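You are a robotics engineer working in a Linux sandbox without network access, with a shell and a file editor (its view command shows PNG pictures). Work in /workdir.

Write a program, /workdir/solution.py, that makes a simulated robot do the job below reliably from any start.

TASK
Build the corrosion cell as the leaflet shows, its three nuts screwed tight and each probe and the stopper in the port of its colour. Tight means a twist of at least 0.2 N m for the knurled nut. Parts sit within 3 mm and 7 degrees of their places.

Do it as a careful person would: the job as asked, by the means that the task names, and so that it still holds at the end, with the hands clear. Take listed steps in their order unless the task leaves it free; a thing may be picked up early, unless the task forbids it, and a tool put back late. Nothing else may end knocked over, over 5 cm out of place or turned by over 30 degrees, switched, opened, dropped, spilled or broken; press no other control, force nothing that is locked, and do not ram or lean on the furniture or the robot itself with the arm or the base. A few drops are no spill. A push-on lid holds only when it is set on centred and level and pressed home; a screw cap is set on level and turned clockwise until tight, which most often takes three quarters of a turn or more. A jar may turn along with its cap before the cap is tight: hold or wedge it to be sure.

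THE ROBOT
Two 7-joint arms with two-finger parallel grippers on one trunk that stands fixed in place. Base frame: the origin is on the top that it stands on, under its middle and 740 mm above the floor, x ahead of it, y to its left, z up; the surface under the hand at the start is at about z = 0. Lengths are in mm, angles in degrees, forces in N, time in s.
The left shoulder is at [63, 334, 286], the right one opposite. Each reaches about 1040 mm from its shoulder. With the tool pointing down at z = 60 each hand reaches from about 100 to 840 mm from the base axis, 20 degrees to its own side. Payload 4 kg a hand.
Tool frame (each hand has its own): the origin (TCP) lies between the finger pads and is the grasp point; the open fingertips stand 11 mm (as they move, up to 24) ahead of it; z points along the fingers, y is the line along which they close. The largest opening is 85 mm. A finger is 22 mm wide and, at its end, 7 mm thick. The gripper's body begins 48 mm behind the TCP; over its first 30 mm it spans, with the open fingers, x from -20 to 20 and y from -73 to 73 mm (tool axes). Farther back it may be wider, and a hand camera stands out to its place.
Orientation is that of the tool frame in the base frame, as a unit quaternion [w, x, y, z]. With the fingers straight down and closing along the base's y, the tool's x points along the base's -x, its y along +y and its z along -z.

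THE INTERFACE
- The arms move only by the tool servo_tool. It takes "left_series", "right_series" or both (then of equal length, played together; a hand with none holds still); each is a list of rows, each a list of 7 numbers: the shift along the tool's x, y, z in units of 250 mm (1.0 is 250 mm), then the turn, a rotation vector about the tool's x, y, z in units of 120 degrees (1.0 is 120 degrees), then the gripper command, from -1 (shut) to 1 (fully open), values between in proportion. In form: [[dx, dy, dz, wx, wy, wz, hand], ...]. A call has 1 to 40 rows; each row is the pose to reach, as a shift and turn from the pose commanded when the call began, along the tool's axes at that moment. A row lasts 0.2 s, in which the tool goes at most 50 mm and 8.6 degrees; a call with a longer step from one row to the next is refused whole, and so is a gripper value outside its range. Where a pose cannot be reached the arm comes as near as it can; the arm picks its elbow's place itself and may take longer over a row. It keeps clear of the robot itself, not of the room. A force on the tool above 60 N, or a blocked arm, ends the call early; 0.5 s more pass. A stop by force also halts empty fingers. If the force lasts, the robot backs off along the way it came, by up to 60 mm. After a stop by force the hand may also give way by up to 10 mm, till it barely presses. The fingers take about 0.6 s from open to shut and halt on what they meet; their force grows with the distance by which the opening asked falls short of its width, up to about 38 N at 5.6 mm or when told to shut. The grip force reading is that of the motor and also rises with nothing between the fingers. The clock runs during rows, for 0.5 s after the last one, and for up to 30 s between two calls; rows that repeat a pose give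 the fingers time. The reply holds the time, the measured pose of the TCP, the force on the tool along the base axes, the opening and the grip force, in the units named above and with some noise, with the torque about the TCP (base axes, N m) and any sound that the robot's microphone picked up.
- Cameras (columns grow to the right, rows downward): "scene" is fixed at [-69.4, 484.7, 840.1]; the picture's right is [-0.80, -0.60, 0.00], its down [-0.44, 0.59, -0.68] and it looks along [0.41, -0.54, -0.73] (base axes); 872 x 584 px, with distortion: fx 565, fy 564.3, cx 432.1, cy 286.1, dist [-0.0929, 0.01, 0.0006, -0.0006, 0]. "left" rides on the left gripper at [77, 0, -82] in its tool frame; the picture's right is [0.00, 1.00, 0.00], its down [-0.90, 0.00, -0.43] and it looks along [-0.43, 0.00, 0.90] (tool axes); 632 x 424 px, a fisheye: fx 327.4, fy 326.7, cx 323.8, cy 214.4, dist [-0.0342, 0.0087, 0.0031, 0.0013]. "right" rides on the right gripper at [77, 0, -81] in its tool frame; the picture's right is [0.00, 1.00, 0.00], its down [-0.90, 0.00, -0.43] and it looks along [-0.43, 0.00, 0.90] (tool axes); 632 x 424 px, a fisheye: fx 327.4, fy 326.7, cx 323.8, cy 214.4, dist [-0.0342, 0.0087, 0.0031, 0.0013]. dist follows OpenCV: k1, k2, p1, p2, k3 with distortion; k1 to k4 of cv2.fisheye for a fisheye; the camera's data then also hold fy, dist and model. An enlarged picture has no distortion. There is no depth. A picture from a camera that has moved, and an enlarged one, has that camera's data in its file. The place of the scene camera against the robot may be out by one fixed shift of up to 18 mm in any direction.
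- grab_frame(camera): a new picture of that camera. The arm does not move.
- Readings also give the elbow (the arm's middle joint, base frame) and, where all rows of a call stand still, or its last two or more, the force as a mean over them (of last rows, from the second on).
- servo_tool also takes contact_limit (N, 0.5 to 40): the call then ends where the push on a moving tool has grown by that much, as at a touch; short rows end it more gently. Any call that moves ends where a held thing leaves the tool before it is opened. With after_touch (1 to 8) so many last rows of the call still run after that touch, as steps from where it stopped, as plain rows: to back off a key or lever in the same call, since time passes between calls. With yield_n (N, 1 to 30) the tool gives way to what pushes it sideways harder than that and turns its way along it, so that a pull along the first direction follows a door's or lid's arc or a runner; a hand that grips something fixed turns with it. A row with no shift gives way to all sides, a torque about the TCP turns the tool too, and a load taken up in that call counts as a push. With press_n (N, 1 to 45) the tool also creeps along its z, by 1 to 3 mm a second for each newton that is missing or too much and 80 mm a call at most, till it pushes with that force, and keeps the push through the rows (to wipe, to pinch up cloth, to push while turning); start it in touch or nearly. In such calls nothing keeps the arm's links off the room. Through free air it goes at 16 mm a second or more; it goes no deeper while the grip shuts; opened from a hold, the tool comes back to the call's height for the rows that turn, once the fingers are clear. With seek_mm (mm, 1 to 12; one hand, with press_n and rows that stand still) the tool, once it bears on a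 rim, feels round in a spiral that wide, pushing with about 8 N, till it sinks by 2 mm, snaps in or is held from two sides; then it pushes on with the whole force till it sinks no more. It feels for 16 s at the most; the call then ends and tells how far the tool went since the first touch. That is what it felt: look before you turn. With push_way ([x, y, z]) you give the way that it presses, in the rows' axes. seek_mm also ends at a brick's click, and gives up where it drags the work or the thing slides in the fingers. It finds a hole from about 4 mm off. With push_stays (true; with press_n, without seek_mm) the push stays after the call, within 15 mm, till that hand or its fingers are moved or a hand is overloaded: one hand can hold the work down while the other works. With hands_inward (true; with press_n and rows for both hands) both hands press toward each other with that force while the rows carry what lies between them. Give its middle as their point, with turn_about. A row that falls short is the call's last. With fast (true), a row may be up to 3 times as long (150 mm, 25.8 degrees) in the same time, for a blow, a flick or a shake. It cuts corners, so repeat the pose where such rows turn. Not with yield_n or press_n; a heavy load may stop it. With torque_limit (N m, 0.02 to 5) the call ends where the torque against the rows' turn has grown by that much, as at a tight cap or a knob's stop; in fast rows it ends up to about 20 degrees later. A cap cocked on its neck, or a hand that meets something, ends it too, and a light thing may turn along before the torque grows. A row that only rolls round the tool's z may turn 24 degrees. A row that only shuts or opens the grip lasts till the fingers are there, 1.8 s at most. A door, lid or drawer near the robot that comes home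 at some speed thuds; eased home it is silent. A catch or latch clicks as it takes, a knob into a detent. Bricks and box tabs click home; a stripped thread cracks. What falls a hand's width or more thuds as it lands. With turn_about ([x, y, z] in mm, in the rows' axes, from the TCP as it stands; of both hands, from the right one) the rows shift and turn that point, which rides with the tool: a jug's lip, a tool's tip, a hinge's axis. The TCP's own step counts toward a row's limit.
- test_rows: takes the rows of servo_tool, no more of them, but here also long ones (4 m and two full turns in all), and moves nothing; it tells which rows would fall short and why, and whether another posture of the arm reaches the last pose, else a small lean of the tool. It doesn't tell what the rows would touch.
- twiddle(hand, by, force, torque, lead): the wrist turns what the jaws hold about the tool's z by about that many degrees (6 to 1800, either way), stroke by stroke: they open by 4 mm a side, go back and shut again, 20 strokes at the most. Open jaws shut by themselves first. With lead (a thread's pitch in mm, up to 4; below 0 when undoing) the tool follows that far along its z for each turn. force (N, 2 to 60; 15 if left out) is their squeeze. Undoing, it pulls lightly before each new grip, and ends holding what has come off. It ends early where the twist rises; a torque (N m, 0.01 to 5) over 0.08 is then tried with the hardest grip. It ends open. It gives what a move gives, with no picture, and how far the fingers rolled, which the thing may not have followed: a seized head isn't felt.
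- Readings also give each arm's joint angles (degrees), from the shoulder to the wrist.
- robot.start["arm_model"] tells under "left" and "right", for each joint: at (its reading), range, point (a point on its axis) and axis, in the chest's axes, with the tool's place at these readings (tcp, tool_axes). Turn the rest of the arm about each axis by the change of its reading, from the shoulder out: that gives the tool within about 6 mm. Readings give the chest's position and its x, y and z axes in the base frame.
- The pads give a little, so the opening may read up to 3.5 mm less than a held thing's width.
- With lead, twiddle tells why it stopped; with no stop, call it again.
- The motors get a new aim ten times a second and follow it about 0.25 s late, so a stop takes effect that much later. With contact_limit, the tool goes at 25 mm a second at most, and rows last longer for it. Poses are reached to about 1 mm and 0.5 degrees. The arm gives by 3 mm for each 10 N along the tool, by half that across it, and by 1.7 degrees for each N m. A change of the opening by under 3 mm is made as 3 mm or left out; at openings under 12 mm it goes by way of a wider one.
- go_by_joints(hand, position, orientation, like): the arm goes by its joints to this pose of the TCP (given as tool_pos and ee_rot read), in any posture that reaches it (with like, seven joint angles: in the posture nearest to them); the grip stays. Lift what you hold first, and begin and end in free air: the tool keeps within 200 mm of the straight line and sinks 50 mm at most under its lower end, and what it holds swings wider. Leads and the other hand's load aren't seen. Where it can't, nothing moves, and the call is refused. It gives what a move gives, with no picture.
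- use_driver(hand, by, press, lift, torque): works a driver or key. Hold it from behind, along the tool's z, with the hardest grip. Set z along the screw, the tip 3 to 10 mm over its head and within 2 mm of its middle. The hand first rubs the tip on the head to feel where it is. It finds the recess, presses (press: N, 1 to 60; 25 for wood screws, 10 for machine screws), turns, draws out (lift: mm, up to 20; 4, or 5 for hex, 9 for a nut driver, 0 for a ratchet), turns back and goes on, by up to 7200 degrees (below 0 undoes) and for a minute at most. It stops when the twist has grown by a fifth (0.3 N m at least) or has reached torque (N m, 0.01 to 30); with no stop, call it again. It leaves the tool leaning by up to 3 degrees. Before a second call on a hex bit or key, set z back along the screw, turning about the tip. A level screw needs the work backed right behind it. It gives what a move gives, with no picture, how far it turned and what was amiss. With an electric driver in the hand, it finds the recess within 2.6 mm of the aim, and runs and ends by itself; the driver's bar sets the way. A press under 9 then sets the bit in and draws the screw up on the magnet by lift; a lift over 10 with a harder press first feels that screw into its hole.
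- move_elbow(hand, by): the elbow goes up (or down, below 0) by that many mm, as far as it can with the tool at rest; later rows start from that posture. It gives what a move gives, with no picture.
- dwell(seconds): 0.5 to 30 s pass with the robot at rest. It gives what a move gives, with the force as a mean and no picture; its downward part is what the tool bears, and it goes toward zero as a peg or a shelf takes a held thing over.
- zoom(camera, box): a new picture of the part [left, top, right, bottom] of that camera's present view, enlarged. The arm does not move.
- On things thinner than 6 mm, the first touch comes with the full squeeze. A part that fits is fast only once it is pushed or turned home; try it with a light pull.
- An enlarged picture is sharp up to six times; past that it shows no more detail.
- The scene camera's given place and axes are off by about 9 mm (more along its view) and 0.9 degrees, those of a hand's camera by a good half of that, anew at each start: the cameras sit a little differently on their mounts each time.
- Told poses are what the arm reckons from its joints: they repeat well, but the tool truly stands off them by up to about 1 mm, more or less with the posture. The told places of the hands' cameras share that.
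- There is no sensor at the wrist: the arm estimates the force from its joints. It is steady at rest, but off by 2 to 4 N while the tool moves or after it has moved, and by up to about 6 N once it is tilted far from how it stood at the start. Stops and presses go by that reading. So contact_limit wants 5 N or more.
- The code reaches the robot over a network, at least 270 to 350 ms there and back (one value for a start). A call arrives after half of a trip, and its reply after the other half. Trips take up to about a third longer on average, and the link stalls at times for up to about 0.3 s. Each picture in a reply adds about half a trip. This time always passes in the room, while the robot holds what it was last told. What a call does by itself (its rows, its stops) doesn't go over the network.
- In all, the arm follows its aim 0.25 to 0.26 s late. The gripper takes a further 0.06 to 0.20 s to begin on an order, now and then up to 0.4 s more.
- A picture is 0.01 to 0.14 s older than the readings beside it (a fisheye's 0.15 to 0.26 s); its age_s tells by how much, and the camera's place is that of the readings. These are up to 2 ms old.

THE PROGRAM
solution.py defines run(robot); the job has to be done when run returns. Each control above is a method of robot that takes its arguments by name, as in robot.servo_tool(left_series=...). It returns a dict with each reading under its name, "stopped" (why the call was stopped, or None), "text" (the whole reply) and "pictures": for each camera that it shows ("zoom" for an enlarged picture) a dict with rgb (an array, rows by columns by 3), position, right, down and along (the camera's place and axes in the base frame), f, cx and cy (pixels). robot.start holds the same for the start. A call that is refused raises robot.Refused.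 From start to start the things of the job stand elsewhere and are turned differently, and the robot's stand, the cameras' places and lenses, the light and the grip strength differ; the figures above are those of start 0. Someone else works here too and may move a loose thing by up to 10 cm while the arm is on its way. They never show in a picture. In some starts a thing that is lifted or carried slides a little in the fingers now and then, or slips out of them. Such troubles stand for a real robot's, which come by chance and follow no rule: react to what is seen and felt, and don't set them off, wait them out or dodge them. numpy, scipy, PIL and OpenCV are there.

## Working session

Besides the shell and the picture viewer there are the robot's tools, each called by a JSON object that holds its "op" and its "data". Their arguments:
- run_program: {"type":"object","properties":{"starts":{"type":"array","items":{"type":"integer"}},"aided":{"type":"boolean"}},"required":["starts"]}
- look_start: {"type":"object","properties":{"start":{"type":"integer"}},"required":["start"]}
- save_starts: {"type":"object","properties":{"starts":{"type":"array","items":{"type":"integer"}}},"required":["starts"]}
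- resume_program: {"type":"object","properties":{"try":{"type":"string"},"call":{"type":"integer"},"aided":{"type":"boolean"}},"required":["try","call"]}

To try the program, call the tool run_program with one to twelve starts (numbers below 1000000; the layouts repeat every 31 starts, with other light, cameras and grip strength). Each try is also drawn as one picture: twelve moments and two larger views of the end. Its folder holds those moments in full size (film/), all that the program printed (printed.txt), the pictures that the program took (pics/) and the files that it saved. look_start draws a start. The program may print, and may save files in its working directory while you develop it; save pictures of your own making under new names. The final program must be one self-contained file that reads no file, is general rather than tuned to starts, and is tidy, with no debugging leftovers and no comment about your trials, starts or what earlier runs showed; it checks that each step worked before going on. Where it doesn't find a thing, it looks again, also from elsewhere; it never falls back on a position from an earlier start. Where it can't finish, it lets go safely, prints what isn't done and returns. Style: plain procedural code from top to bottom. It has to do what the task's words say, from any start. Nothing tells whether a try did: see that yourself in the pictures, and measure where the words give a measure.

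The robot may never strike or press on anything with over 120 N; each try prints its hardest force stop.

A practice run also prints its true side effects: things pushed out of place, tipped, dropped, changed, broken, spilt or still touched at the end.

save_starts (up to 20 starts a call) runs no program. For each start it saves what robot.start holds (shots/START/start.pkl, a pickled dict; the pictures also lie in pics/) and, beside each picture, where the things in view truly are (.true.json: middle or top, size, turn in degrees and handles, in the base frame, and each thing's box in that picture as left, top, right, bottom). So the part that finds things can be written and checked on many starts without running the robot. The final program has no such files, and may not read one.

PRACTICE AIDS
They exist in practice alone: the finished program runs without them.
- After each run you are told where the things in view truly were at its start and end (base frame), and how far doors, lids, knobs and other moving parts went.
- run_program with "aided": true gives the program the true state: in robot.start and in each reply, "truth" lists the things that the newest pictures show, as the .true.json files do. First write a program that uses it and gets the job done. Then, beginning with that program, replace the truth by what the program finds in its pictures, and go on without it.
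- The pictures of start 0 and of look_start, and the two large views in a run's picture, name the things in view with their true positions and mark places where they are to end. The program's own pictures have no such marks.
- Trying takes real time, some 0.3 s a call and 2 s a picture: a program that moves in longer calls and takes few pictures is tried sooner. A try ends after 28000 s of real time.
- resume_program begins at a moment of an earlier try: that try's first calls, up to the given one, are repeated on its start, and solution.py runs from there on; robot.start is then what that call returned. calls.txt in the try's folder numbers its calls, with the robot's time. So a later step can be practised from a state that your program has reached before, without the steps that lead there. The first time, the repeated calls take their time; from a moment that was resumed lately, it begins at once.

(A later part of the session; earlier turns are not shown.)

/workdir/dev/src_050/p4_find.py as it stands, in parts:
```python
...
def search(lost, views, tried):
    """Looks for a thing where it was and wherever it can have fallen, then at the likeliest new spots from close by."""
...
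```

```bash
cd /workdir; n=$(grep -an "plan .* nut" runs/050_start314/log.txt | sed -n 3p | cut -d: -f1); tail -n +$n runs/050_start314/log.txt | cut -c1-420 | head -120
```

```text
## 1258 1315 plan third nut {lean=-55 tip=0.00 side=1 aside=0.00 width=26.50 play=20.00 makeshift=False hand=right take=90.00 leave=-40.00 goal={name=third nut kind=nut at=[490.0, 80.0, 0.0] axes=[[1.0, 0.0, 0.0], [0.0, 1.0, 0.0], [0.0, 0.0, 1.0]] in_port=False entry=0.00 seat=False} cost=159.20}
   502 servo r [327.9, -554.8, 420.3] F [-2.4, 1.0, 1.1] Tz 0.14 w 46.7 0.0 j [-33, 5, 8, 81, 0, 95, 1]  
   503 servo l [338.8, -161.7, 330.2] F [0.3, 0.2, 1.0] Tz 0.0 w 39.7 0.0 j [38, 50, -71, 49, 48, 104, 60]  
   504 go_by l [327.3, 555.1, 419.7] F [-0.9, 0.3, 0.6] Tz 0.14 w 39.7 0.0 j [-41, 5, 0, 81, 0, 94, 0]  
   505 go_by r [154.4, -467.0, 330.4] F [0.6, -0.4, 0.9] Tz 0.02 w 46.4 0.1 j [-50, -20, 4, 118, 1, 82, 143]  
   506 servo r [153.6, -467.5, 94.6] F [-0.5, 0.7, 1.5] Tz 0.06 w 46.7 0.0 j [-80, 48, -5, 115, -9, 71, 173]  
## 1296 1334 take third nut 45
   truth 108 [([154.0, -356.0, 8.0], -30.0, 0, [0.0, 16.0])]
   view 108
## 1297 1336 fit third nut [154.01, -357.08, 0.0] [-0.09, -0.96, 0.0] 0.00 0.00 0.84
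   510 servo r [154.0, -406.7, 51.5] F [-0.2, 1.5, 1.2] Tz 0.25 w 46.4 0.0 j [-86, 54, -16, 125, -4, 55, 164] {'contact_limit': 12} 
## 1302 1338 take third nut 0
   truth 109 [([154.0, -356.0, 8.0], -30.0, 0, [0.0, 16.0])]
   view 109
## 1303 1339 fit third nut [154.48, -356.76, 0.0] [0.48, 0.31, 0.0] 0.00 0.00 0.84
   513 servo r [153.9, -369.5, 26.3] F [0.7, 0.9, 2.1] Tz 0.31 w 46.4 0.1 j [-89, 60, -21, 131, 1, 44, 157] {'contact_limit': 12} 
   514 servo r [154.0, -369.9, 26.2] F [0.8, 1.6, 1.8] Tz 0.32 w 26.9 35.8 j [-88, 60, -21, 131, 1, 44, 157]  
## 1309 1342 gripped third nut
   515 servo r [154.6, -440.8, 75.6] F [-0.3, 2.8, 0.4] Tz 0.03 w 0.0 26.5 j [-94, 53, -27, 120, 3, 63, 155]  ['stopped in row 7 (right hand): the held thing left the tool; the commanded pose is now the measured one']
## 1311 1344 lifted third nut
   truth 110 [([154.0, -397.0, 8.0], -24.0, 0, [0.0, 16.0])]
   view 110
## 1312 1346 after third nut
## 1312 1346 find_again third nut
   518 servo r [154.7, -439.9, 329.6] F [-1.1, 1.0, -1.2] Tz -0.01 w 0.0 26.1 j [-94, -27, -22, 119, -10, 86, 165]  
   519 servo r [154.6, -440.2, 329.6] F [-1.1, 0.9, -1.2] Tz -0.01 w 85.1 0.1 j [-94, -27, -22, 119, -10, 86, 165]  
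   520 go_by r [164.0, -521.6, 330.4] F [-1.6, 1.1, 0.7] Tz 0.04 w 85.1 0.1 j [-62, -12, 0, 113, 0, 80, 86]  
## 1322 1350 cal right 330 70
   view 111
   523 go_by r [248.7, -440.1, 329.9] F [-1.3, -0.4, -0.8] Tz -0.04 w 85.1 0.0 j [-30, -12, 0, 113, 0, 79, -86]  
## 1334 1359 cal right 330 -70
   view 112
## 1335 1362 candidate third nut [154.56, -427.68, 49.29] best [162.48, -417.46, 57.29] 0.04 0.31 155
## 1335 1363 candidate third nut [153.0, -399.0, 0.0] best [153.82, -397.68, 8.0] 0.00 0.87 155
## 1335 1364 candidate third nut [339.0, -138.0, 104.86] best [340.43, -131.35, 112.86] 180.00 0.63 76
## 1335 1365 candidate third nut [246.0, -117.0, 104.86] best [242.3, -103.33, 112.86] 0.00 0.79 79
## 1335 1366 candidate third nut [309.0, -378.0, 100.0] best [304.31, -378.6, 112.9] 90.00 0.67 72
   526 servo r [248.7, -440.0, 329.8] F [-1.2, -0.4, -0.7] Tz -0.04 w 85.1 0.0 j [-30, -12, 0, 113, 0, 79, -86]  
   527 go_by r [200.7, -431.6, 329.5] F [-0.6, -0.2, 1.4] Tz -0.07 w 85.1 0.1 j [-33, -19, 2, 117, 1, 82, -1]  
   528 servo r [201.0, -431.3, 170.5] F [-1.0, 0.1, 0.9] Tz -0.03 w 85.1 0.1 j [-32, -7, 3, 142, 0, 44, 0]  
## 1349 1373 cal right 170 0
   view 113
   531 servo r [200.6, -431.5, 329.8] F [0.0, -0.1, -0.1] Tz 0.05 w 85.1 0.0 j [-34, -19, 1, 117, 0, 82, 0]  
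   532 go_by r [215.9, -405.8, 329.8] F [0.1, -0.8, 0.9] Tz -0.03 w 85.1 0.1 j [-26, -19, 0, 117, 0, 82, 100]  
   533 servo r [216.0, -405.7, 170.2] F [-0.3, 0.0, -0.3] Tz 0.07 w 85.1 0.0 j [-24, -6, 2, 142, 0, 45, 101]  
## 1361 1379 cal right 170 110
   view 114
   536 servo r [215.6, -406.2, 330.0] F [-0.9, -0.2, -0.9] Tz -0.03 w 85.1 0.1 j [-25, -19, 1, 117, 0, 82, 101]  
   537 go_by r [181.4, -453.7, 329.7] F [-1.0, 0.1, -0.4] Tz 0.04 w 85.1 0.1 j [-47, -19, 0, 117, 0, 82, -99]  
   538 servo r [181.1, -453.5, 170.5] F [0.7, 0.3, 0.6] Tz 0.14 w 85.1 0.1 j [-47, -6, 0, 142, 0, 45, -99]  
## 1378 1389 cal right 170 -110
   view 115
## 1379 1392 candidate third nut [153.0, -399.0, 0.0] best [153.92, -397.58, 8.0] 0.00 0.92 234
## 1379 1392 found third nut [153.92, -397.58, 0.0] [0.0, 0.0, 1.0] 0.92
## 1379 1393 plan third nut {lean=35 tip=0.00 side=1 aside=0.00 width=26.50 play=20.00 makeshift=False hand=right take=-100.00 leave=160.00 goal={name=third nut kind=nut at=[430.0, 180.0, 0.0] axes=[[1.0, 0.0, 0.0], [0.0, 1.0, 0.0], [0.0, 0.0, 1.0]] in_port=False entry=0.00 seat=False} cost=52.96}
   541 servo r [181.5, -454.0, 170.2] F [0.9, 0.2, 0.3] Tz 0.14 w 46.4 0.0 j [-47, -6, 0, 142, 0, 44, -99]  
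   542 servo r [181.6, -454.4, 330.4] F [-0.7, 1.1, -1.0] Tz 0.0 w 46.4 0.1 j [-46, -19, 0, 117, 0, 82, -100]  
   543 go_by r [140.4, -474.6, 329.7] F [-0.9, 1.3, 1.3] Tz 0.03 w 46.4 0.1 j [-59, -20, 2, 118, 0, 82, -39]  
   544 servo r [139.7, -474.1, 127.4] F [-0.1, 2.2, 0.6] Tz 0.2 w 46.4 0.1 j [-70, 26, 15, 128, -17, 62, -2]  
## 1391 1399 take third nut 45
   truth 116 [([154.0, -397.0, 8.0], -24.0, 0, [0.0, 16.0])]
   view 116
## 1393 1401 fit third nut [153.53, -397.88, 0.0] [-0.4, -0.3, 0.0] 0.00 0.00 0.73
   548 servo r [146.9, -432.1, 65.9] F [0.6, 0.3, 0.5] Tz 0.22 w 46.4 0.0 j [-70, 35, 11, 138, -24, 44, 5] {'contact_limit': 12} 
## 1398 1404 take third nut 0
   truth 117 [([154.0, -397.0, 8.0], -24.0, 0, [0.0, 16.0])]
   view 117
## 1399 1405 fit third nut [153.49, -397.16, 0.0] [-0.03, 0.72, 0.0] 0.00 0.00 0.70
   551 servo r [152.0, -406.1, 29.1] F [-0.2, 1.2, 1.2] Tz 0.19 w 46.4 0.0 j [-72, 42, 6, 143, -32, 32, 10] {'contact_limit': 12} 
   552 servo r [152.1, -406.3, 29.3] F [-0.4, 1.2, 1.7] Tz 0.15 w 26.9 36.2 j [-72, 42, 6, 142, -32, 33, 10]  
## 1404 1409 gripped third nut
   553 servo r [141.1, -468.2, 119.1] F [-0.7, 2.6, 0.1] Tz -0.07 w 26.9 35.9 j [-69, 27, 16, 130, -18, 60, -1]  
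## 1407 1411 lifted third nut
   truth 118 [([143.0, -459.0, 98.0], -24.0, 0, [90.0, 106.0])]
   view 118
## 1408 1414 fit third nut [142.39, -458.88, 89.85] [-0.19, -0.0, 0.15] 0.00 0.20 0.90
## 1408 1415 carry third nut 42.90 119.25 0 0.00 0.00
   556 servo r [116.0, -397.1, 118.7] F [0.0, 2.0, 1.2] Tz 0.13 w 26.9 35.8 j [-58, 23, 10, 140, -8, 53, 3]  ["right hand out of reach, approached as far as the arm can: row 5 (row 5: the arm would meet the robot's body; short by 17.0 mm and 6.0 degrees)"]
   REFUSED servo_tool right  row 1 steps farther than a row can; nothing moved
   557 servo r [116.4, -397.3, 29.1] F [-0.7, 1.1, 2.5] Tz 0.23 w 26.9 35.8 j [-62, 42, 6, 142, -15, 32, 9] {'contact_limit': 8} ["stopped in row 20 (right hand): the force on the tool changed by as much as was asked; the commanded pose now lies on the row's line, as far along as the tool got"]
   558 servo r [116.3, -397.1, 29.1] F [-0.7, 1.4, 1.8] Tz 0.23 w 39.7 0.0 j [-62, 42, 6, 142, -15, 32, 9]  
   559 servo r [116.4, -397.3, 139.0] F [-0.1, 1.0, -0.6] Tz -0.04 w 39.7 0.0 j [-11, 47, 87, 140, -28, 75, 53]  
   560 servo r [116.1, -397.0, 330.3] F [1.2, 0.7, 0.0] Tz -0.02 w 39.7 0.0 j [-38, -33, 4, 123, 2, 90, -32]  
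   561 go_by r [328.3, -554.9, 420.1] F [0.1, 1.4, 0.2] Tz 0.02 w 39.7 0.0 j [-37, 5, 3, 80, 0, 95, 0]  
## 1431 1431 end
```

```bash
cd /workdir; sed -n 327,362p runs/050_start321/log.txt | cut -c1-300; grep -ah "out of reach" runs/0[1-5]*/log.txt | sed -e 's/.*out of reach//' | cut -c1-200 | sort | uniq -c | sort -rn | head -60
```

```text
## 550 703 plan cap {lean=40 tip=-90.00 side=1 aside=0.00 width=51.50 play=20.00 makeshift=False hand=right take=-89.92 leave=120.00 goal={name=cap kind=cap at=[410.0, 100.0, 0.0] axes=[[1.0, 0.0, 0.0], [0.0, 1.0, 0.0], [0.0, 0.0, 1.0]] in_port=False entry=0.00 seat=False} cost=80.77}
   222 servo r [328.3, -555.4, 419.8] F [1.2, -0.1, -1.5] Tz -0.05 w 72.0 0.0 j [-33, 5, 8, 81, 0, 94, 1]  
   223 servo l [409.7, -68.3, 330.3] F [0.2, -1.5, -0.8] Tz 0.05 w 64.1 0.1 j [53, 31, 8, 61, -4, 89, 44]  
   224 go_by l [327.7, 554.8, 419.9] F [0.1, -1.9, -0.9] Tz 0.01 w 64.1 0.0 j [-36, 5, 5, 81, 0, 94, 1]  
   225 go_by r [410.5, -156.8, 329.8] F [0.5, -0.9, -0.8] Tz -0.21 w 72.0 0.1 j [24, 11, -2, 90, 0, 79, -116]  
   226 servo r [411.1, -157.0, 127.8] F [-0.4, -2.1, 0.8] Tz -0.22 w 72.0 0.0 j [-29, 36, -34, 122, -40, 34, -54]  
## 569 712 take cap 45
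   truth 55 [([409.0, -61.0, 26.0], 0.0, 90, [0.0, 51.0])]
   view 55
## 571 714 fit cap [410.11, -55.69, 25.8] [-0.33, -0.88, 0.0] -0.05 90.00 0.88
   230 servo r [409.8, -109.5, 69.8] F [0.0, -1.6, 1.9] Tz -0.07 w 72.0 0.0 j [-24, 47, -38, 124, -47, 18, -49] {'contact_limit': 12} 
## 576 716 take cap 0
   truth 56 [([409.0, -61.0, 26.0], 0.0, 90, [0.0, 51.0])]
   view 56
## 577 718 fit cap [409.84, -55.99, 25.8] [-0.28, -0.3, 0.0] -0.05 90.00 0.87
   233 servo r [409.4, -80.4, 36.0] F [-2.4, -2.5, 2.6] Tz -0.17 w 72.0 0.0 j [-21, 56, -42, 124, -49, 8, -46] {'contact_limit': 12} 
   234 servo r [409.5, -80.7, 36.2] F [-2.2, -2.4, 2.3] Tz -0.16 w 50.9 33.9 j [-21, 55, -42, 124, -49, 8, -46]  
## 583 721 gripped cap
   235 servo r [410.2, -152.0, 119.7] F [-0.2, 0.1, -1.1] Tz -0.06 w 50.9 33.3 j [-28, 37, -33, 123, -42, 32, -52]  
## 585 723 lifted cap
   truth 57 [([410.0, -132.0, 109.0], 0.0, 90, [84.0, 135.0])]
   view 57
## 587 725 fit cap [410.0, -126.97, 109.2] [0.03, 0.02, 0.0] 0.08 90.00 0.94
## 587 726 carry cap 2.40 119.84 0 195.71 195.71
   238 servo r [409.6, -151.2, 119.7] F [-0.5, 0.7, -0.4] Tz -0.13 w 50.9 33.8 j [31, 26, 6, 113, -3, 42, -114]  
   239 go_by r [409.5, -151.5, 119.2] F [0.2, -1.4, -1.5] Tz -0.14 w 0.0 7.1 j [31, 26, 5, 113, -3, 42, -108]  ['stopped (right hand): the held thing left the tool; the commanded pose is now the measured one']
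## 592 730 after cap
## 592 730 find_again cap
   240 servo r [409.6, -151.8, 330.4] F [0.9, 0.2, 0.8] Tz -0.17 w 0.0 26.0 j [32, 11, 7, 90, -1, 79, -109]  ['heard: thud']
   241 servo r [409.6, -151.8, 329.9] F [0.8, 0.3, 0.9] Tz -0.17 w 85.2 0.0 j [32, 11, 7, 90, -1, 79, -109]  
   242 go_by r [355.4, -168.2, 329.8] F [1.0, -0.4, 0.0] Tz -0.16 w 85.2 0.0 j [24, 4, -5, 98, 0, 78, 0]  
## 603 736 cal right 330 0
   view 58
   245 go_by r [501.7, -155.7, 330.0] F [-0.1, 0.9, -0.5] Tz 0.05 w 85.2 0.1 j [21, 23, 0, 74, 0, 84, 77]  
## 610 741 cal right 330 70
   view 59
      3 , approached as far as the arm can: row 2 (row 2: joint 6 at its end (1 is at the shoulder); short by 17.0 mm and 0.0 degrees)']
      2 , approached as far as the arm can: row 7 (row 7: joint 6 at its end (1 is at the shoulder); short by 29.0 mm and 7.0 degrees)']
      2 , approached as far as the arm can: row 6 (row 6: joint 6 at its end (1 is at the shoulder); short by 32.0 mm and 6.0 degrees)']
      2 , approached as far as the arm can: row 6 (row 6: joint 4 at its end (1 is at the shoulder); short by 6.0 mm and 9.0 degrees)']
      2 , approached as far as the arm can: row 5 (row 5: joint 4 at its end (1 is at the shoulder); short by 5.0 mm and 7.0 degrees)']
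      2 , approached as far as the arm can: row 5 (row 5: joint 4 at its end (1 is at the shoulder); short by 3.0 mm and 4.0 degrees)']
      2 , approached as far as the arm can: row 2 (row 2: joint 6 at its end (1 is at the shoulder); short by 35.0 mm and 0.0 degrees)']
      2 , approached as far as the arm can: row 2 (row 2: joint 6 at its end (1 is at the shoulder); short by 33.0 mm and 0.0 degrees)']
      1 , approached as far as the arm can: row 9 (row 9: the arm would meet the robot's body; short by 9.0 mm and 2.0 degrees)"]
      1 , approached as far as the arm can: row 9 (row 9: the arm would meet the robot's body; short by 0.0 mm and 7.0 degrees)"]
      1 , approached as far as the arm can: row 9 (row 9: joint 4 at its end (1 is at the shoulder); short by 2.0 mm and 8.0 degrees)']
      1 , approached as far as the arm can: row 9 (row 9: joint 4 at its end (1 is at the shoulder); short by 0.0 mm and 5.0 degrees)']
      1 , approached as far as the arm can: row 9 (row 9: joint 4 at its end (1 is at the shoulder); short by 0.0 mm and 3.0 degrees)']
      1 , approached as far as the arm can: row 8 (row 8: the arm would meet the robot's body; short by 10.0 mm and 2.0 degrees)"]
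      1 , approached as far as the arm can: row 8 (row 8: joint 4 at its end (1 is at the shoulder); short by 4.0 mm and 6.0 degrees)']
      1 , approached as far as the arm can: row 8 (row 8: joint 4 at its end (1 is at the shoulder); short by 2.0 mm and 7.0 degrees)']
      1 , approached as far as the arm can: row 8 (row 8: joint 4 at its end (1 is at the shoulder); short by 2.0 mm and 3.0 degrees)']
      1 , approached as far as the arm can: row 8 (row 8: joint 4 at its end (1 is at the shoulder); short by 1.0 mm and 3.0 degrees)']
      1 , approached as far as the arm can: row 8 (row 8: joint 4 at its end (1 is at the shoulder); short by 0.0 mm and 5.0 degrees)']
      1 , approached as far as the arm can: row 7 (row 7: joint 6 at its end (1 is at the shoulder); short by 8.0 mm and 2.0 degrees)']
      1 , approached as far as the arm can: row 7 (row 7: joint 6 at its end (1 is at the shoulder); short by 16.0 mm and 4.0 degrees)']
      1 , approached as far as the arm can: row 7 (row 7: joint 4 at its end (1 is at the shoulder); short by 4.0 mm and 6.0 degrees)']
      1 , approached as far as the arm can: row 7 (row 7: joint 4 at its end (1 is at the shoulder); short by 1.0 mm and 9.0 degrees)']
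      1 , approached as far as the arm can: row 6 (row 6: the arm would meet the robot's body; short by 27.0 mm and 6.0 degrees)"]
      1 , approached as far as the arm can: row 6 (row 6: joint 6 at its end (1 is at the shoulder); short by 35.0 mm and 7.0 degrees)']
      1 , approached as far as the arm can: row 6 (row 6: joint 6 at its end (1 is at the shoulder); short by 22.0 mm and 4.0 degrees)']
      1 , approached as far as the arm can: row 6 (row 6: joint 6 at its end (1 is at the shoulder); short by 13.0 mm and 3.0 degrees)']
      1 , approached as far as the arm can: row 6 (row 6: joint 4 at its end (1 is at the shoulder); short by 5.0 mm and 6.0 degrees)', 'hardest press of base, trunk or arm so far: 43 N', 'stops so far: 1']
      1 , approached as far as the arm can: row 6 (row 6: joint 4 at its end (1 is at the shoulder); short by 2.0 mm and 3.0 degrees)']
      1 , approached as far as the arm can: row 6 (row 6: joint 4 at its end (1 is at the shoulder); short by 1.0 mm and 4.0 degrees)']
      1 , approached as far as the arm can: row 5 (row 5: the arm would meet the robot's body; short by 17.0 mm and 6.0 degrees)"]
      1 , approached as far as the arm can: row 5 (row 5: joint 6 at its end (1 is at the shoulder); short by 8.0 mm and 2.0 degrees)']
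      1 , approached as far as the arm can: row 5 (row 5: joint 4 at its end (1 is at the shoulder); short by 2.0 mm and 3.0 degrees)']
      1 , approached as far as the arm can: row 5 (row 5: joint 4 at its end (1 is at the shoulder); short by 0.0 mm and 4.0 degrees)']
      1 , approached as far as the arm can: row 4 (row 4: the arm would meet the robot's body; short by 10.0 mm and 0.0 degrees)"]
      1 , approached as far as the arm can: row 4 (row 4: joint 6 at its end (1 is at the shoulder); short by 7.0 mm and 2.0 degrees)']
      1 , approached as far as the arm can: row 3 (row 3: the arm would meet the robot's body; short by 17.0 mm and 0.0 degrees)"]
      1 , approached as far as the arm can: row 3 (row 3: the arm would meet the other arm; short by 10.0 mm and 0.0 degrees)']
      1 , approached as far as the arm can: row 3 (row 3: joint 6 at its end (1 is at the shoulder); short by 7.0 mm and 0.0 degrees)']
      1 , approached as far as the arm can: row 3 (row 3: joint 6 at its end (1 is at the shoulder); short by 25.0 mm and 0.0 degrees)']
      1 , approached as far as the arm can: row 3 (row 3: joint 6 at its end (1 is at the shoulder); short by 10.0 mm and 0.0 degrees)']
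      1 , approached as far as the arm can: row 2 (row 2: joint 6 at its end (1 is at the shoulder); short by 9.0 mm and 0.0 degrees)']
      1 , approached as far as the arm can: row 2 (row 2: joint 6 at its end (1 is at the shoulder); short by 27.0 mm and 0.0 degrees)']
      1 , approached as far as the arm can: row 2 (row 2: joint 6 at its end (1 is at the shoulder); short by 26.0 mm and 0.0 degrees)']
      1 , approached as far as the arm can: row 2 (row 2: joint 6 at its end (1 is at the shoulder); short by 14.0 mm and 0.0 degrees)']
      1 , approached as far as the arm can: row 15 (row 15: the arm would meet the robot's body; short by 7.0 mm and 3.0 degrees)"]
      1 , approached as far as the arm can: row 11 (row 11: joint 4, 5 at its end (1 is at the shoulder); short by 5.0 mm and 7.0 degrees)', 'the right upper arm leant on something, up to 49 N', 'hardest pres
      1 , approached as far as the arm can: row 10 (row 10: joint 4 at its end (1 is at the shoulder); short by 0.0 mm and 6.0 degrees)']
      1 , approached as far as the arm can: row 1 (row 1: the arm would meet the robot's body; short by 35.0 mm and 0.0 degrees)"]
```

```bash
cd /workdir; python3 - <<'E'
import glob,re
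for f in sorted(glob.glob('/workdir/runs/0*/log.txt')):
    run=f.split('/')[-2]
    if run<'018': continue
    last='';plan=''
    for i,l in enumerate(open(f,errors='ignore')):
        if l.startswith('##'):
            w=l.split()
            if w[3]=='plan': plan=' '.join(re.findall(r'(?:lean|tip|hand)=\S+',l)[:3])
            if w[3] not in('fit','candidate'): last=' '.join(w[3:8])[:40]
        m=re.search(r'out of reach.*?\((row.*?degrees)\)',l)
        if m or 'leant' in l: print(run,i,'|',last,'|',plan,'|',l.split('F [')[0].strip()[:45],(m[1].replace('(1 is at the shoulder)','') if m else ''),'LEANT' if 'leant' in l else '')
E
```

```text
018_start73 230 | plan cap {lean=0 tip=0.00 side=1 | lean=0 tip=0.00 hand=right | 150 servo l [409.6, -59.1, 240.2] row 3: the arm would meet the other arm; short by 10.0 mm and 0.0 degrees 
019_start93 2 |  |  | 1 servo l [539.4, -58.7, 373.8] row 2: joint 6 at its end ; short by 26.0 mm and 0.0 degrees 
019_start96 826 | carry first nut 2.37 118.67 | lean=35 tip=-90.00 hand=right | 567 servo r [501.4, 87.5, 88.4]  LEANT
020_start129 127 | carry tube 3.81 190.47 0 | lean=0 tip=0.00 hand=right | 92 servo r [181.5, 92.0, 214.6] row 8: joint 4 at its end ; short by 0.0 mm and 5.0 degrees 
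020_start131 127 | carry tube 4.12 206.17 0 | lean=0 tip=0.00 hand=right | 93 servo r [297.6, 16.9, 217.4] row 8: joint 4 at its end ; short by 2.0 mm and 7.0 degrees 
020_start134 126 | carry tube 3.81 190.37 0 | lean=0 tip=0.00 hand=right | 92 servo r [221.7, 147.5, 214.8] row 10: joint 4 at its end ; short by 0.0 mm and 6.0 degrees 
021_start159 2 |  |  | 1 servo l [538.0, -67.2, 367.3] row 2: joint 6 at its end ; short by 33.0 mm and 0.0 degrees 
021_start173 2 |  |  | 1 servo l [541.6, -32.8, 392.3] row 2: joint 6 at its end ; short by 9.0 mm and 0.0 degrees 
025_start159 2 |  |  | 1 servo l [537.9, -67.5, 367.2] row 2: joint 6 at its end ; short by 33.0 mm and 0.0 degrees 
025_start669 2 |  |  | 1 servo l [540.5, -47.5, 383.0] row 2: joint 6 at its end ; short by 17.0 mm and 0.0 degrees 
040_start189 2 |  |  | 1 servo l [538.5, -60.9, 372.9] row 2: joint 6 at its end ; short by 27.0 mm and 0.0 degrees 
045_start227 104 | plan disc {lean=-50 tip=90.00 side=1 | lean=-50 tip=90.00 hand=right | 77 servo r [-60.6, 201.7, 113.1] row 8: the arm would meet the robot's body; short by 10.0 mm and 2.0 degrees 
046_start232 822 | home [0.21, -0.06, -5.65] | lean=0 tip=0.00 hand=right | 571 servo r [279.8, 22.3, 179.8] row 4: the arm would meet the robot's body; short by 10.0 mm and 0.0 degrees 
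047_start248 863 | plan second nut {lean=40 tip=-90.00 | lean=40 tip=-90.00 hand=right | 600 servo r [466.9, 101.9, 153.3] row 6: joint 6 at its end ; short by 35.0 mm and 7.0 degrees 
047_start248 1269 | plan third nut {lean=40 tip=-90.00 | lean=40 tip=-90.00 hand=right | 897 servo r [468.3, 99.4, 151.6] row 6: joint 6 at its end ; short by 32.0 mm and 6.0 degrees 
047_start250 367 | plan cap {lean=45 tip=-90.00 side=1 | lean=45 tip=-90.00 hand=right | 253 servo r [339.4, 149.4, 153.6] row 7: joint 6 at its end ; short by 29.0 mm and 7.0 degrees 
047_start250 372 | plan cap {lean=45 tip=-90.00 side=1 | lean=45 tip=-90.00 hand=right | 257 servo r [340.0, 148.5, 153.0] row 7: joint 6 at its end ; short by 29.0 mm and 7.0 degrees 
047_start250 1351 | plan third nut {lean=40 tip=-90.00 | lean=40 tip=-90.00 hand=right | 937 servo r [384.2, 104.9, 162.9] row 5: joint 6 at its end ; short by 8.0 mm and 2.0 degrees 
047_start251 1227 | plan second nut {lean=-55 tip=90.00 | lean=-55 tip=90.00 hand=right | 863 servo r [528.8, 78.7, 100.8]  LEANT
047_start251 1232 | take second nut 45 | lean=-55 tip=90.00 hand=right | 867 servo r [508.5, 111.4, 88.6]  LEANT
047_start251 1233 | take second nut 45 | lean=-55 tip=90.00 hand=right | 868 servo r [527.8, 77.2, 93.3]  LEANT
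047_start251 1235 | plan second nut {lean=-50 tip=90.00 | lean=-50 tip=90.00 hand=right | 869 servo r [527.8, 77.2, 93.2]  LEANT
047_start251 1236 | plan second nut {lean=-50 tip=90.00 | lean=-50 tip=90.00 hand=right | 870 servo r [528.4, 78.8, 330.5]  LEANT
047_start253 1162 | plan first nut {lean=-50 tip=90.00 | lean=-50 tip=90.00 hand=left | 820 servo l [-115.3, -143.0, 186.6] row 6: the arm would meet the robot's body; short by 27.0 mm and 6.0 degrees 
047_start260 1087 | plan third nut {lean=40 tip=-90.00 | lean=40 tip=-90.00 hand=right | 743 servo r [307.1, 152.1, 131.9] row 6: joint 6 at its end ; short by 13.0 mm and 3.0 degrees 
047_start262 559 | plan tube {lean=-55 tip=90.00 side=1 | lean=-55 tip=90.00 hand=right | 391 servo r [310.7, 221.4, 165.5] row 7: joint 6 at its end ; short by 8.0 mm and 2.0 degrees 
048_start279 2 |  |  | 1 servo l [538.7, -69.3, 365.4] row 2: joint 6 at its end ; short by 35.0 mm and 0.0 degrees 
048_start282 2 |  |  | 1 servo l [540.4, -46.1, 382.9] row 2: joint 6 at its end ; short by 17.0 mm and 0.0 degrees 
049_start279 2 |  |  | 1 servo l [538.8, -69.2, 364.8] row 2: joint 6 at its end ; short by 35.0 mm and 0.0 degrees 
049_start279 217 | plan cap {lean=45 tip=-90.00 side=1 | lean=45 tip=-90.00 hand=right | 154 servo r [395.2, 49.9, 139.1] row 7: joint 6 at its end ; short by 16.0 mm and 4.0 degrees 
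049_start282 2 |  |  | 1 servo l [540.7, -47.0, 383.0] row 2: joint 6 at its end ; short by 17.0 mm and 0.0 degrees 
049_start288 945 | over first nut | lean=-50 tip=90.00 hand=right | 657 servo r [278.3, 268.6, 37.4]  LEANT
049_start290 465 | plan cap {lean=35 tip=-90.00 side=1 | lean=35 tip=-90.00 hand=left | 329 servo l [411.9, -147.6, 180.3] row 4: joint 6 at its end ; short by 7.0 mm and 2.0 degrees 
049_start295 1096 | carry lid 5.27 263.74 0 | lean=0 tip=0.00 hand=right | 784 servo r [247.8, 247.3, 211.7] row 3: joint 6 at its end ; short by 10.0 mm and 0.0 degrees 
050_start313 2 |  |  | 1 servo l [541.8, -31.6, 393.2] row 3: joint 6 at its end ; short by 7.0 mm and 0.0 degrees 
050_start314 2 |  |  | 1 servo l [539.8, -56.6, 375.8] row 3: joint 6 at its end ; short by 25.0 mm and 0.0 degrees 
050_start314 806 | carry third nut 42.90 119.25 | lean=35 tip=0.00 hand=right | 556 servo r [116.0, -397.1, 118.7] row 5: the arm would meet the robot's body; short by 17.0 mm and 6.0 degrees 
050_start325 721 | home [-0.08, 0.91, -5.45] | lean=0 tip=0.00 hand=right | 490 servo r [279.0, 24.6, 157.7] row 3: the arm would meet the robot's body; short by 17.0 mm and 0.0 degrees 
050_start325 728 | turned first nut | lean=0 tip=0.00 hand=right | 494 servo r [279.0, 24.6, 157.5] row 1: the arm would meet the robot's body; short by 35.0 mm and 0.0 degrees 
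```

```bash
cd /workdir; sed -n 690,742p runs/050_start325/log.txt | cut -c1-260; echo; sed -n 925,960p runs/049_start288/log.txt | cut -c1-400
```

```text
   466 servo r [155.1, -9.1, 127.7] F [-0.9, -0.5, 0.5] Tz 0.14 w 39.3 0.1 j [127, 41, 82, 124, -49, 60, 22]  
   467 servo r [154.2, -8.3, 129.8] F [-1.0, -1.0, -1.8] Tz 0.22 w 39.3 0.1 j [127, 41, 82, 124, -48, 60, 22]  
   468 servo r [153.8, -7.9, 190.1] F [-0.9, 2.6, -0.9] Tz 0.08 w 39.3 0.1 j [134, 36, 91, 118, -40, 68, 15]  
## 1191 1555 turned third nut
   truth 90 [([155.0, -9.0, 112.0], 83.0, 0, [104.0, 120.0])]
   view 90
## 1192 1556 fit lid [211.62, 31.09, 94.29] [0.26, 0.09, 0.07] 14.52 0.00 0.99
## 1192 1556 fit third nut [155.33, -7.96, 106.44] [0.15, -0.24, 1.49] 39.70 0.00 0.66
   471 servo r [153.9, -8.0, 189.9] F [-0.8, 2.5, -0.9] Tz 0.09 w 39.3 0.0 j [133, 36, 91, 118, -40, 68, 15]  
   472 servo r [154.0, -7.7, 329.8] F [-0.3, 0.7, -1.2] Tz 0.16 w 39.3 0.1 j [143, 29, 105, 100, -28, 88, 5]  
   473 go_by r [279.9, 23.7, 329.8] F [-0.8, 0.5, -0.1] Tz -0.02 w 39.3 0.0 j [58, 15, 0, 85, 0, 80, 2]  
   474 servo r [279.9, 24.4, 191.1] F [0.3, 0.0, 2.9] Tz 0.23 w 39.3 0.0 j [57, 22, -1, 102, 0, 56, 2]  
## 1203 1561 stand first nut
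   truth 91 [([280.0, 23.0, 112.0], -29.0, 0, [104.0, 120.0])]
   view 91
## 1205 1563 fit lid [211.99, 31.3, 94.3] [0.37, 0.21, 0.01] 14.60 0.00 0.94
## 1205 1563 fit first nut [280.18, 24.09, 104.78] [-0.01, -0.77, 0.0] 49.71 0.00 0.72
   477 servo r [280.0, 24.7, 131.9] F [0.2, 2.6, 2.4] Tz 0.26 w 39.3 0.0 j [57, 27, -1, 107, 0, 46, 2] {'contact_limit': 12} 
   478 servo r [279.5, 23.7, 133.1] F [-1.7, -5.6, 3.7] Tz 0.33 w 26.4 32.0 j [101, 41, 67, 109, -44, 61, -45]  
   479 servo r [279.4, 23.8, 133.1] F [-1.4, 2.0, 0.9] Tz 0.06 w 39.6 0.1 j [101, 41, 67, 109, -44, 61, -45]  
   480 servo r [280.9, 25.0, 130.0] F [-0.6, 2.7, 0.1] Tz 0.18 w 39.6 0.0 j [82, 30, 35, 108, -22, 49, 54]  
   481 servo r [280.9, 24.2, 126.4] F [-0.9, 0.7, 1.4] Tz 0.2 w 39.6 0.3 j [82, 30, 34, 108, -22, 49, 54] {'contact_limit': 8} ["stopped in row 5 (right hand): the force on the tool changed by as much as was asked; the commanded pose now lies on the row's line
## 1223 1585 home [0.72, 0.11, -5.35]
   482 servo r [281.1, 24.0, 127.6] F [1.3, -1.1, 5.6] Tz 0.25 w 26.8 32.0 j [103, 48, 76, 109, -51, 67, 22]  
   483 servo r [281.1, 24.0, 127.5] F [0.5, 1.0, 0.8] Tz 0.15 w 39.6 0.1 j [103, 48, 76, 109, -51, 67, 22]  
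   484 servo r [279.4, 24.0, 129.7] F [0.1, 0.3, -0.6] Tz 0.0 w 39.6 0.2 j [104, 48, 76, 109, -51, 67, 22]  
   485 servo r [280.5, 24.5, 132.4] F [-0.3, 1.7, -0.9] Tz 0.04 w 39.6 0.0 j [98, 39, 62, 108, -41, 59, 72]  
   486 servo r [280.1, 25.0, 126.3] F [0.6, 2.2, 1.8] Tz 0.13 w 39.6 0.1 j [98, 40, 62, 109, -41, 58, 72] {'contact_limit': 8} ["stopped in row 6 (right hand): the force on the tool changed by as much as was asked; the commanded pose now lies on the row's line
## 1234 1620 home [-0.08, 0.91, -5.45]
   487 servo r [281.2, 23.8, 127.9] F [1.0, 0.1, 2.1] Tz 0.26 w 26.8 32.2 j [106, 64, 95, 109, -64, 86, 34]  
   488 servo r [281.3, 23.8, 127.8] F [0.2, 1.0, -1.8] Tz 0.06 w 39.3 0.0 j [106, 64, 95, 109, -64, 86, 34]  
   489 servo r [279.0, 24.7, 128.8] F [0.0, 2.4, -1.0] Tz 0.0 w 39.3 0.0 j [106, 64, 95, 109, -64, 86, 33]  
   490 servo r [279.0, 24.6, 157.7] F [0.1, 0.7, -1.5] Tz -0.08 w 39.3 0.0 j [107, 61, 97, 107, -60, 88, 32]  ["right hand out of reach, approached as far as the arm can: row 3 (row 3: the arm would meet the robot's body; short by 17.0 mm and 0.0 degrees)"]
## 1242 1644 turned first nut
   truth 92 [([280.0, 23.0, 112.0], -45.0, 0, [104.0, 120.0])]
   view 92
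## 1243 1646 fit lid [212.58, 31.13, 94.51] [0.59, -0.18, 0.2] 14.47 0.00 0.88
## 1243 1646 fit first nut [280.89, 24.31, 106.0] [0.13, -0.21, 1.5] 49.58 0.00 0.77
   493 servo l [328.4, 554.6, 420.1] F [0.8, -1.1, 0.4] Tz 0.17 w 39.3 0.1 j [-45, 5, -5, 80, 0, 94, 0]  
   494 servo r [279.0, 24.6, 157.5] F [0.0, 0.7, -1.4] Tz -0.08 w 39.3 0.0 j [107, 61, 97, 107, -60, 88, 32]  ["right hand out of reach, approached as far as the arm can: row 1 (row 1: the arm would meet the robot's body; short by 35.0 mm and 0.0 degrees)"]
   495 go_by r [327.9, -555.8, 420.7] F [-0.3, 1.2, -0.8] Tz 0.07 w 39.3 0.1 j [-33, 5, 8, 80, -1, 95, 2]  
   496 go_by l [208.6, 108.5, 330.1] F [2.3, 0.8, 0.8] Tz 0.22 w 39.3 0.1 j [54, -6, -1, 107, 0, 78, 20]  
   497 servo l [209.0, 108.0, 204.7] F [0.7, -0.3, 3.2] Tz 0.22 w 39.3 0.0 j [48, 7, 4, 122, -12, 58, 39]  
## 1260 1655 stand second nut
   truth 93 [([194.0, 97.0, 112.0], 1.0, 0, [104.0, 120.0])]
   view 93
## 1262 1656 fit lid [210.71, 30.13, 93.84] [-1.87, -1.0, -0.66] 14.33 0.00 0.99
## 1262 1656 fit second nut [193.83, 96.25, 104.7] [0.06, -0.24, 0.0] -9.98 0.00 0.79
   500 servo l [209.0, 107.9, 204.9] F [0.7, -0.4, 3.1] Tz 0.23 w 0.0 24.6 j [48, 7, 4, 122, -12, 58, 39]  
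   501 servo l [207.5, 106.9, 151.9] F [0.4, -0.4, 0.9] Tz 0.35 w 0.0 24.5 j [47, 13, 3, 127, -15, 47, 42]  
   502 servo l [208.3, 106.7, 143.6] F [-0.8, 0.9, 3.9] Tz 0.33 w 0.0 23.9 j [47, 14, 3, 128, -15, 45, 43] {'contact_limit': 8} ["stopped in row 7 (left hand): the force on the tool changed by as much as was asked; the commanded pose now lies on the row's line
   503 servo l [208.3, 106.8, 142.9] F [-4.0, 5.8, 40.7] Tz 0.29 w 0.0 22.1 j [46, 14, 2, 128, -16, 45, 44] {'press_n': 45.0, 'push_way': [-0.00048616432354134376, -0.20849847248369952, 0.9780225716292108]} 
## 1270 1664 rim second nut {hand=left way=-75.58 heading=-75.58 cost=2.07} [0.78, -0.2, -1.51] -0.65

## 1551 1383 take first nut 0
   truth 140 [([310.0, 221.0, 8.0], 4.0, 180, [0.0, 16.0])]
   view 140
## 1553 1385 fit first nut [310.7, 220.63, 16.0] [0.05, 0.37, 0.0] -170.02 180.00 0.71
   646 servo r [320.5, 209.3, 26.7] F [0.8, 1.6, 0.2] Tz 0.1 w 46.7 0.0 j [27, 65, -25, 84, -42, 44, 125] {'contact_limit': 12} 
   647 servo r [320.4, 209.1, 26.2] F [1.3, 0.9, 0.5] Tz 0.12 w 26.9 28.8 j [27, 65, -25, 84, -42, 44, 126]  
## 1558 1387 gripped first nut
   648 servo r [374.1, 144.0, 96.9] F [1.2, 1.5, -0.1] Tz 0.0 w 26.9 29.3 j [20, 57, -22, 83, -39, 56, 124]  
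## 1560 1389 lifted first nut
   truth 141 [([364.0, 156.0, 79.0], 4.0, 180, [71.0, 87.0])]
   view 141
## 1562 1391 fit first nut [364.37, 155.74, 88.43] [0.2, 0.14, 1.93] -170.02 179.89 0.75
## 1562 1391 carry first nut 2.05 102.54 0 78.93 78.93
   651 servo r [375.1, 144.4, 103.6] F [1.2, 0.5, -0.5] Tz -0.09 w 26.9 28.8 j [61, 46, 8, 76, -7, 58, 78]  
   652 go_by r [374.3, 144.1, 102.9] F [2.1, 0.3, -2.0] Tz -0.16 w 26.9 28.3 j [56, 46, 0, 76, 0, 58, 152]  
   653 servo r [234.9, 224.8, 102.2] F [2.2, 0.9, -0.8] Tz -0.1 w 26.9 28.8 j [70, 48, -4, 72, 4, 60, 150]  
   654 servo r [234.9, 224.6, 103.0] F [0.9, 0.3, -0.1] Tz 0.49 w 26.9 28.2 j [112, 44, 39, 113, 22, -1, 114]  
## 1574 1400 over first nut
   truth 142 [([248.0, 237.0, 87.0], 136.0, 90, [68.0, 105.0])]
   view 142
## 1576 1402 fit first nut [240.7, 230.55, 87.85] [0.03, -0.03, 0.36] -44.90 89.84 0.68
   657 servo r [278.3, 268.6, 37.4] F [0.3, 0.4, -1.4] Tz 0.53 w 26.9 28.8 j [102, 54, 34, 104, 11, -5, 126] {'contact_limit': 12} ['the right forearm leant on something, up to 8 N']
## 1582 1405 enter first nut (0, 0)
   truth 143 [([291.0, 281.0, 22.0], 136.0, 90, [3.0, 40.0])]
   view 143
## 1583 1407 fit first nut [284.11, 274.63, 22.59] [0.0, -0.02, -0.05] -44.90 89.84 0.67
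   660 servo r [278.7, 269.1, 29.3] F [0.2, 0.2, 4.9] Tz 0.22 w 26.9 28.7 j [102, 56, 34, 104, 10, -6, 125] {'contact_limit': 8} 
## 1586 1409 touch first nut [0.11, 0.91, 1.76]
   661 servo r [278.6, 268.9, 29.1] F [0.7, 0.6, -1.3] Tz 0.24 w 40.5 0.0 j [102, 56, 34, 104, 10, -6, 125]  
   662 servo r [228.6, 218.4, 109.4] F [3.3, 1.1, 0.1] Tz 0.44 w 40.5 0.0 j [114, 43, 41, 114, 5, 0, 132]  
## 1590 1412 after first nut
   truth 144 [([296.0, 277.0, 13.0], 135.0, 90, [-4.0, 31.0])]
   view 144
## 1592 1413 fit first nut [291.39, 271.96, 12.9] [6.95, -3.29, 0.0] -45.83 90.00 0.86
## 1592 1415 plan first nut {lean=35 tip=-90.00 side=1 aside=0.00 width=26.50 play=20.00 makeshift=False hand=left take=44.17 leave=-80.00 goal={name=first nut kind=nut at=[310.0, 220.0, 0.0] axes=[[1.0, 0.0, 0.0], [0.0, 1.0, 0.0], [0.0, 0.0, 1.0]] in_port=False entry=0.00 seat=False} cost=108.95}
   665 servo l [328.3, 555.2, 420.3] F [-2.2, 1.0, -1.3] Tz 0.01 w 46.5 0.1 j [-34, 5, 7, 81, -1, 94, 1]  
```

```bash
cd /workdir; python3 - <<'E'
import glob,re,numpy as np
for f in sorted(glob.glob('/workdir/runs/050*/log.txt')):
    run=f.split('/')[-2]; out=[]; cur=None
    for l in open(f,errors='ignore'):
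        if l.startswith('##'):
            w=l.split()
            if w[3]=='stand': cur=[]
            if w[3] in('turned',) and cur is not None: out.append('%d/%d'%(max(abs(j[2]) for j in cur),max(j[1] for j in cur))); cur=None
        m=re.search(r' j (\[.*?\])',l)
        if m and cur is not None: cur.append(eval(m[1]))
    print(run,' '.join(out))
E
n=$(grep -an "stand" runs/050_start325/log.txt | head -1 | cut -d: -f1); sed -n "$n,+26p" runs/050_start325/log.txt | cut -c1-150; cat dev/log.py | head -70
```

```text
050_start310 75/34 68/58 67/60 76/35 69/59 68/60 103/60 84/67 83/68
050_start313 62/24 68/58 19/9 65/25 69/59 34/9 97/45 84/68 76/15
050_start314 69/51 68/61
050_start316 74/40 73/41 68/46 76/41 74/42 67/45 100/64 100/66 67/46
050_start317 68/51 73/42 65/59 70/51 73/43 67/60 85/61 100/67 75/64
050_start319 70/50 71/47 75/38 71/51 72/47 76/38 84/61 97/69 101/63
050_start321 
050_start322 69/53 70/40 69/53 70/53 72/41 70/54 85/64 102/64 85/64
050_start323 72/43 68/54 67/54 74/44 70/55 69/54 100/68 87/67 87/65
050_start325 94/39 74/30 72/41 95/42 76/31 73/42 94/38 91/41 97/64
050_start328 44/13 72/36 70/52 54/16 74/37 71/53 84/22 84/44 84/62
050_start329 82/39 45/13 70/45 78/36 52/15 71/46 101/60 100/32 99/70
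## 521 617 stand second nut
   truth 61 [([194.0, 96.0, 118.0], 55.0, 0, [110.0, 126.0])]
   view 61
## 522 619 fit lid [210.76, 30.24, 93.72] [0.28, 0.07, -0.06] 14.27 0.00 0.94
## 522 619 fit second nut [193.71, 96.96, 109.54] [-0.16, 0.33, 0.0] -10.04 0.00 0.77
   255 servo l [193.8, 96.5, 136.7] F [1.0, 0.1, 2.3] Tz 0.09 w 39.6 0.0 j [58, 11, -2, 132, 0, 37, 0] {'contact_limit': 12} 
   256 servo l [194.1, 96.2, 136.5] F [-0.9, -0.2, 4.5] Tz 0.05 w 26.8 31.4 j [7, 26, -68, 131, 35, 44, 46]  
   257 servo l [194.1, 96.2, 136.2] F [-1.9, -1.0, 1.3] Tz -0.12 w 26.8 32.1 j [4, 32, -77, 131, 43, 50, 36]  
   258 servo l [194.2, 96.0, 136.2] F [-1.7, -0.3, 3.5] Tz -0.03 w 26.8 31.6 j [3, 39, -84, 131, 49, 56, 28]  
   259 servo l [193.6, 95.8, 135.4] F [-1.7, -2.8, 2.5] Tz 0.15 w 26.8 32.2 j [3, 37, -82, 131, 47, 53, 30]  
   260 servo l [193.8, 95.9, 134.9] F [-0.2, -2.2, 3.7] Tz 0.09 w 26.4 32.1 j [4, 33, -77, 131, 44, 50, 34]  
   261 servo l [194.2, 96.2, 134.4] F [0.8, -2.1, 3.5] Tz 0.1 w 26.8 31.5 j [4, 34, -79, 131, 46, 51, 32]  
   262 servo l [193.5, 95.7, 133.1] F [-2.1, -1.5, 0.5] Tz 0.06 w 26.4 32.4 j [4, 34, -78, 131, 45, 50, 33]  
   263 servo l [194.0, 96.0, 133.4] F [-2.3, -1.1, 1.5] Tz 0.11 w 26.8 31.9 j [3, 39, -83, 131, 49, 55, 28]  
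   264 servo l [194.2, 96.3, 133.0] F [-0.2, -0.1, 3.4] Tz 0.19 w 26.8 32.4 j [4, 36, -80, 131, 48, 52, 30]  
   265 servo l [193.7, 95.9, 132.6] F [-2.1, -1.2, 1.8] Tz 0.12 w 26.8 31.6 j [3, 39, -83, 131, 50, 55, 27]  
   266 servo l [194.0, 96.1, 131.3] F [-2.7, -3.5, 1.5] Tz 0.12 w 26.8 31.5 j [5, 34, -77, 131, 45, 50, 33]  
   267 servo l [194.4, 96.3, 130.8] F [1.6, -0.9, 0.6] Tz 0.09 w 26.4 31.3 j [4, 38, -82, 132, 49, 54, 28]  
   268 servo l [194.2, 96.6, 130.4] F [0.2, -0.7, 1.4] Tz 0.02 w 39.3 0.1 j [4, 38, -82, 131, 49, 54, 28]  
   269 servo l [193.9, 96.5, 190.4] F [-0.3, -0.1, -1.2] Tz -0.04 w 39.3 0.1 j [-5, 35, -94, 125, 39, 64, 36]  
## 608 729 turned second nut
   truth 62 [([195.0, 97.0, 112.0], 172.0, 0, [104.0, 120.0])]
   view 62
## 610 731 fit lid [210.97, 29.92, 93.99] [0.21, -0.33, 0.27] 14.27 0.00 0.95
## 610 731 fit second nut [194.17, 96.3, 105.45] [0.08, -0.01, 1.31] -10.04 0.00 0.70
## 610 731 plan third nut {lean=0 tip=0.00 side=1 aside=0.00 width=26.50 play=20.00 makeshift=False hand=right take=30.00 leave=70.00 goal={name=third
   272 servo r [328.8, -555.0, 419.7] F [-0.5, 2.3, 1.9] Tz -0.03 w 46.8 0.1 j [-33, 5, 8, 81, -1, 94, 1]  


import pickle, time, traceback
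TRUTH=[None]; _LOG=open('log.txt','w'); _META=[]; _TAG=[('start',)]; _T0=time.time()
def _fmt(x):
    if isinstance(x,SimpleNamespace): return '{'+' '.join(f'{k}={_fmt(v)}' for k,v in vars(x).items())+'}'
    if isinstance(x,(float,np.floating)): return '%.2f'%x
    if isinstance(x,dict): return ' '.join(f'{k}={_fmt(v)}' for k,v in x.items())
    if isinstance(x,list): return '['+' '.join(map(_fmt,x))+']'
    if isinstance(x,np.ndarray): return str(x.round(2).tolist())
    return str(x)
def note(*a):
    if a[0] not in('fit','candidate','mount','carry','plan','in_port'): _TAG[0]=a
    print('## %.0f %.0f'%(state.now['clock'],time.time()-_T0),*map(_fmt,a),file=_LOG,flush=True)
def _set_truth(r):
    t=r.get('truth')
    if t is not None: TRUTH[0]=t['things'] if isinstance(t,dict) else t
_ask=ask; _N=[0]
def ask(method,**k):
    h=k.get('hand') or k.get('camera') or ('left' if 'left_series' in k else 'right' if 'right_series' in k else None)
    opts={a:b for a,b in k.items() if a not in('left_series','right_series','hand','like','orientation')}
    try: r=_ask(method,**k)
    except state.robot.Refused as e:
        print('   REFUSED',method,h,_fmt(opts)[:200],str(e)[:300],file=_LOG,flush=True); raise
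    _N[0]+=1
    extra=[l[:260] for l in r['text'].split('\n') if l and not l.startswith(('left_','right_','chest','clock','truth','left joints','right joints'))]
    if method=='grab_frame':
        _set_truth(r)
        tag=_TAG[0]; nm=tag[1] if len(tag)>1 and isinstance(tag[1],str) else ''
        if TRUTH[0] and nm in state.things:
            th=state.things[nm]; key={'probe':nm.replace('first ','').replace('second ',''),'base':'cell base'}.get(th.kind,th.kind)
            c=[t for t in TRUTH[0] if t['name'].endswith(key) and (th.kind=='probe' or t['name']!='gas tube')]
            c.sort(key=lambda t:np.linalg.norm(np.array(t['centre'])-tool_pose(h)[0]))
            print('   truth',len(_META),[(t['centre'],t['yaw'],t['tilt'],t['foot_top_z']) for t in c[:1]],file=_LOG,flush=True)
    elif method=='test_rows':
        if 'every row' not in r['text']: print('  ',_N[0],'test_rows',r['text'][:400],file=_LOG,flush=True)
    elif method not in('dwell','zoom') and h:
        print('  ',_N[0],method[:5],h[0],r[h+'_tool_pos'],'F',r[h+'_wrist_force'],'Tz',r[h+'_torque'][2],'w',r[h+'_width'],r[h+'_grasp_force'],'j',[round(v) for v in r[h+'_joint angles']],{a:b for a,b in opts.items() if a!='position'} or '',extra or '',file=_LOG,flush=True)
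    return r
_make_view=make_view
def make_view(hand,picture,p,width):
    _META.append(dict(tag=tuple(_fmt(x) if not isinstance(x,(str,int,float)) else x for x in _TAG[0]),hand=hand,picture={k:v for k,v in picture.items() if k!='rgb'},p=list(p),width=width,truth=TRUTH[0],call=_N[0],mount=state.mounts[hand].copy(),things={n:(t.kind,t.at.copy(),t.axes.copy(),{'in_port':t.in_port}) for n,t in state.things.items()}))
    print('   view',len(_META)-1,file=_LOG,flush=True)
    cv2.imwrite('v%03d.png'%(len(_META)-1),picture['rgb'][...,::-1])
    pickle.dump(_META,open('meta.pkl','wb'))
    return _make_view(hand,picture,p,width)
_run=run
def run(robot):
    _set_truth(robot.start)
    try: _run(robot)
    except Exception:
        traceback.print_exc(file=_LOG); _LOG.flush(); print('CRASH')
    note('end')
```

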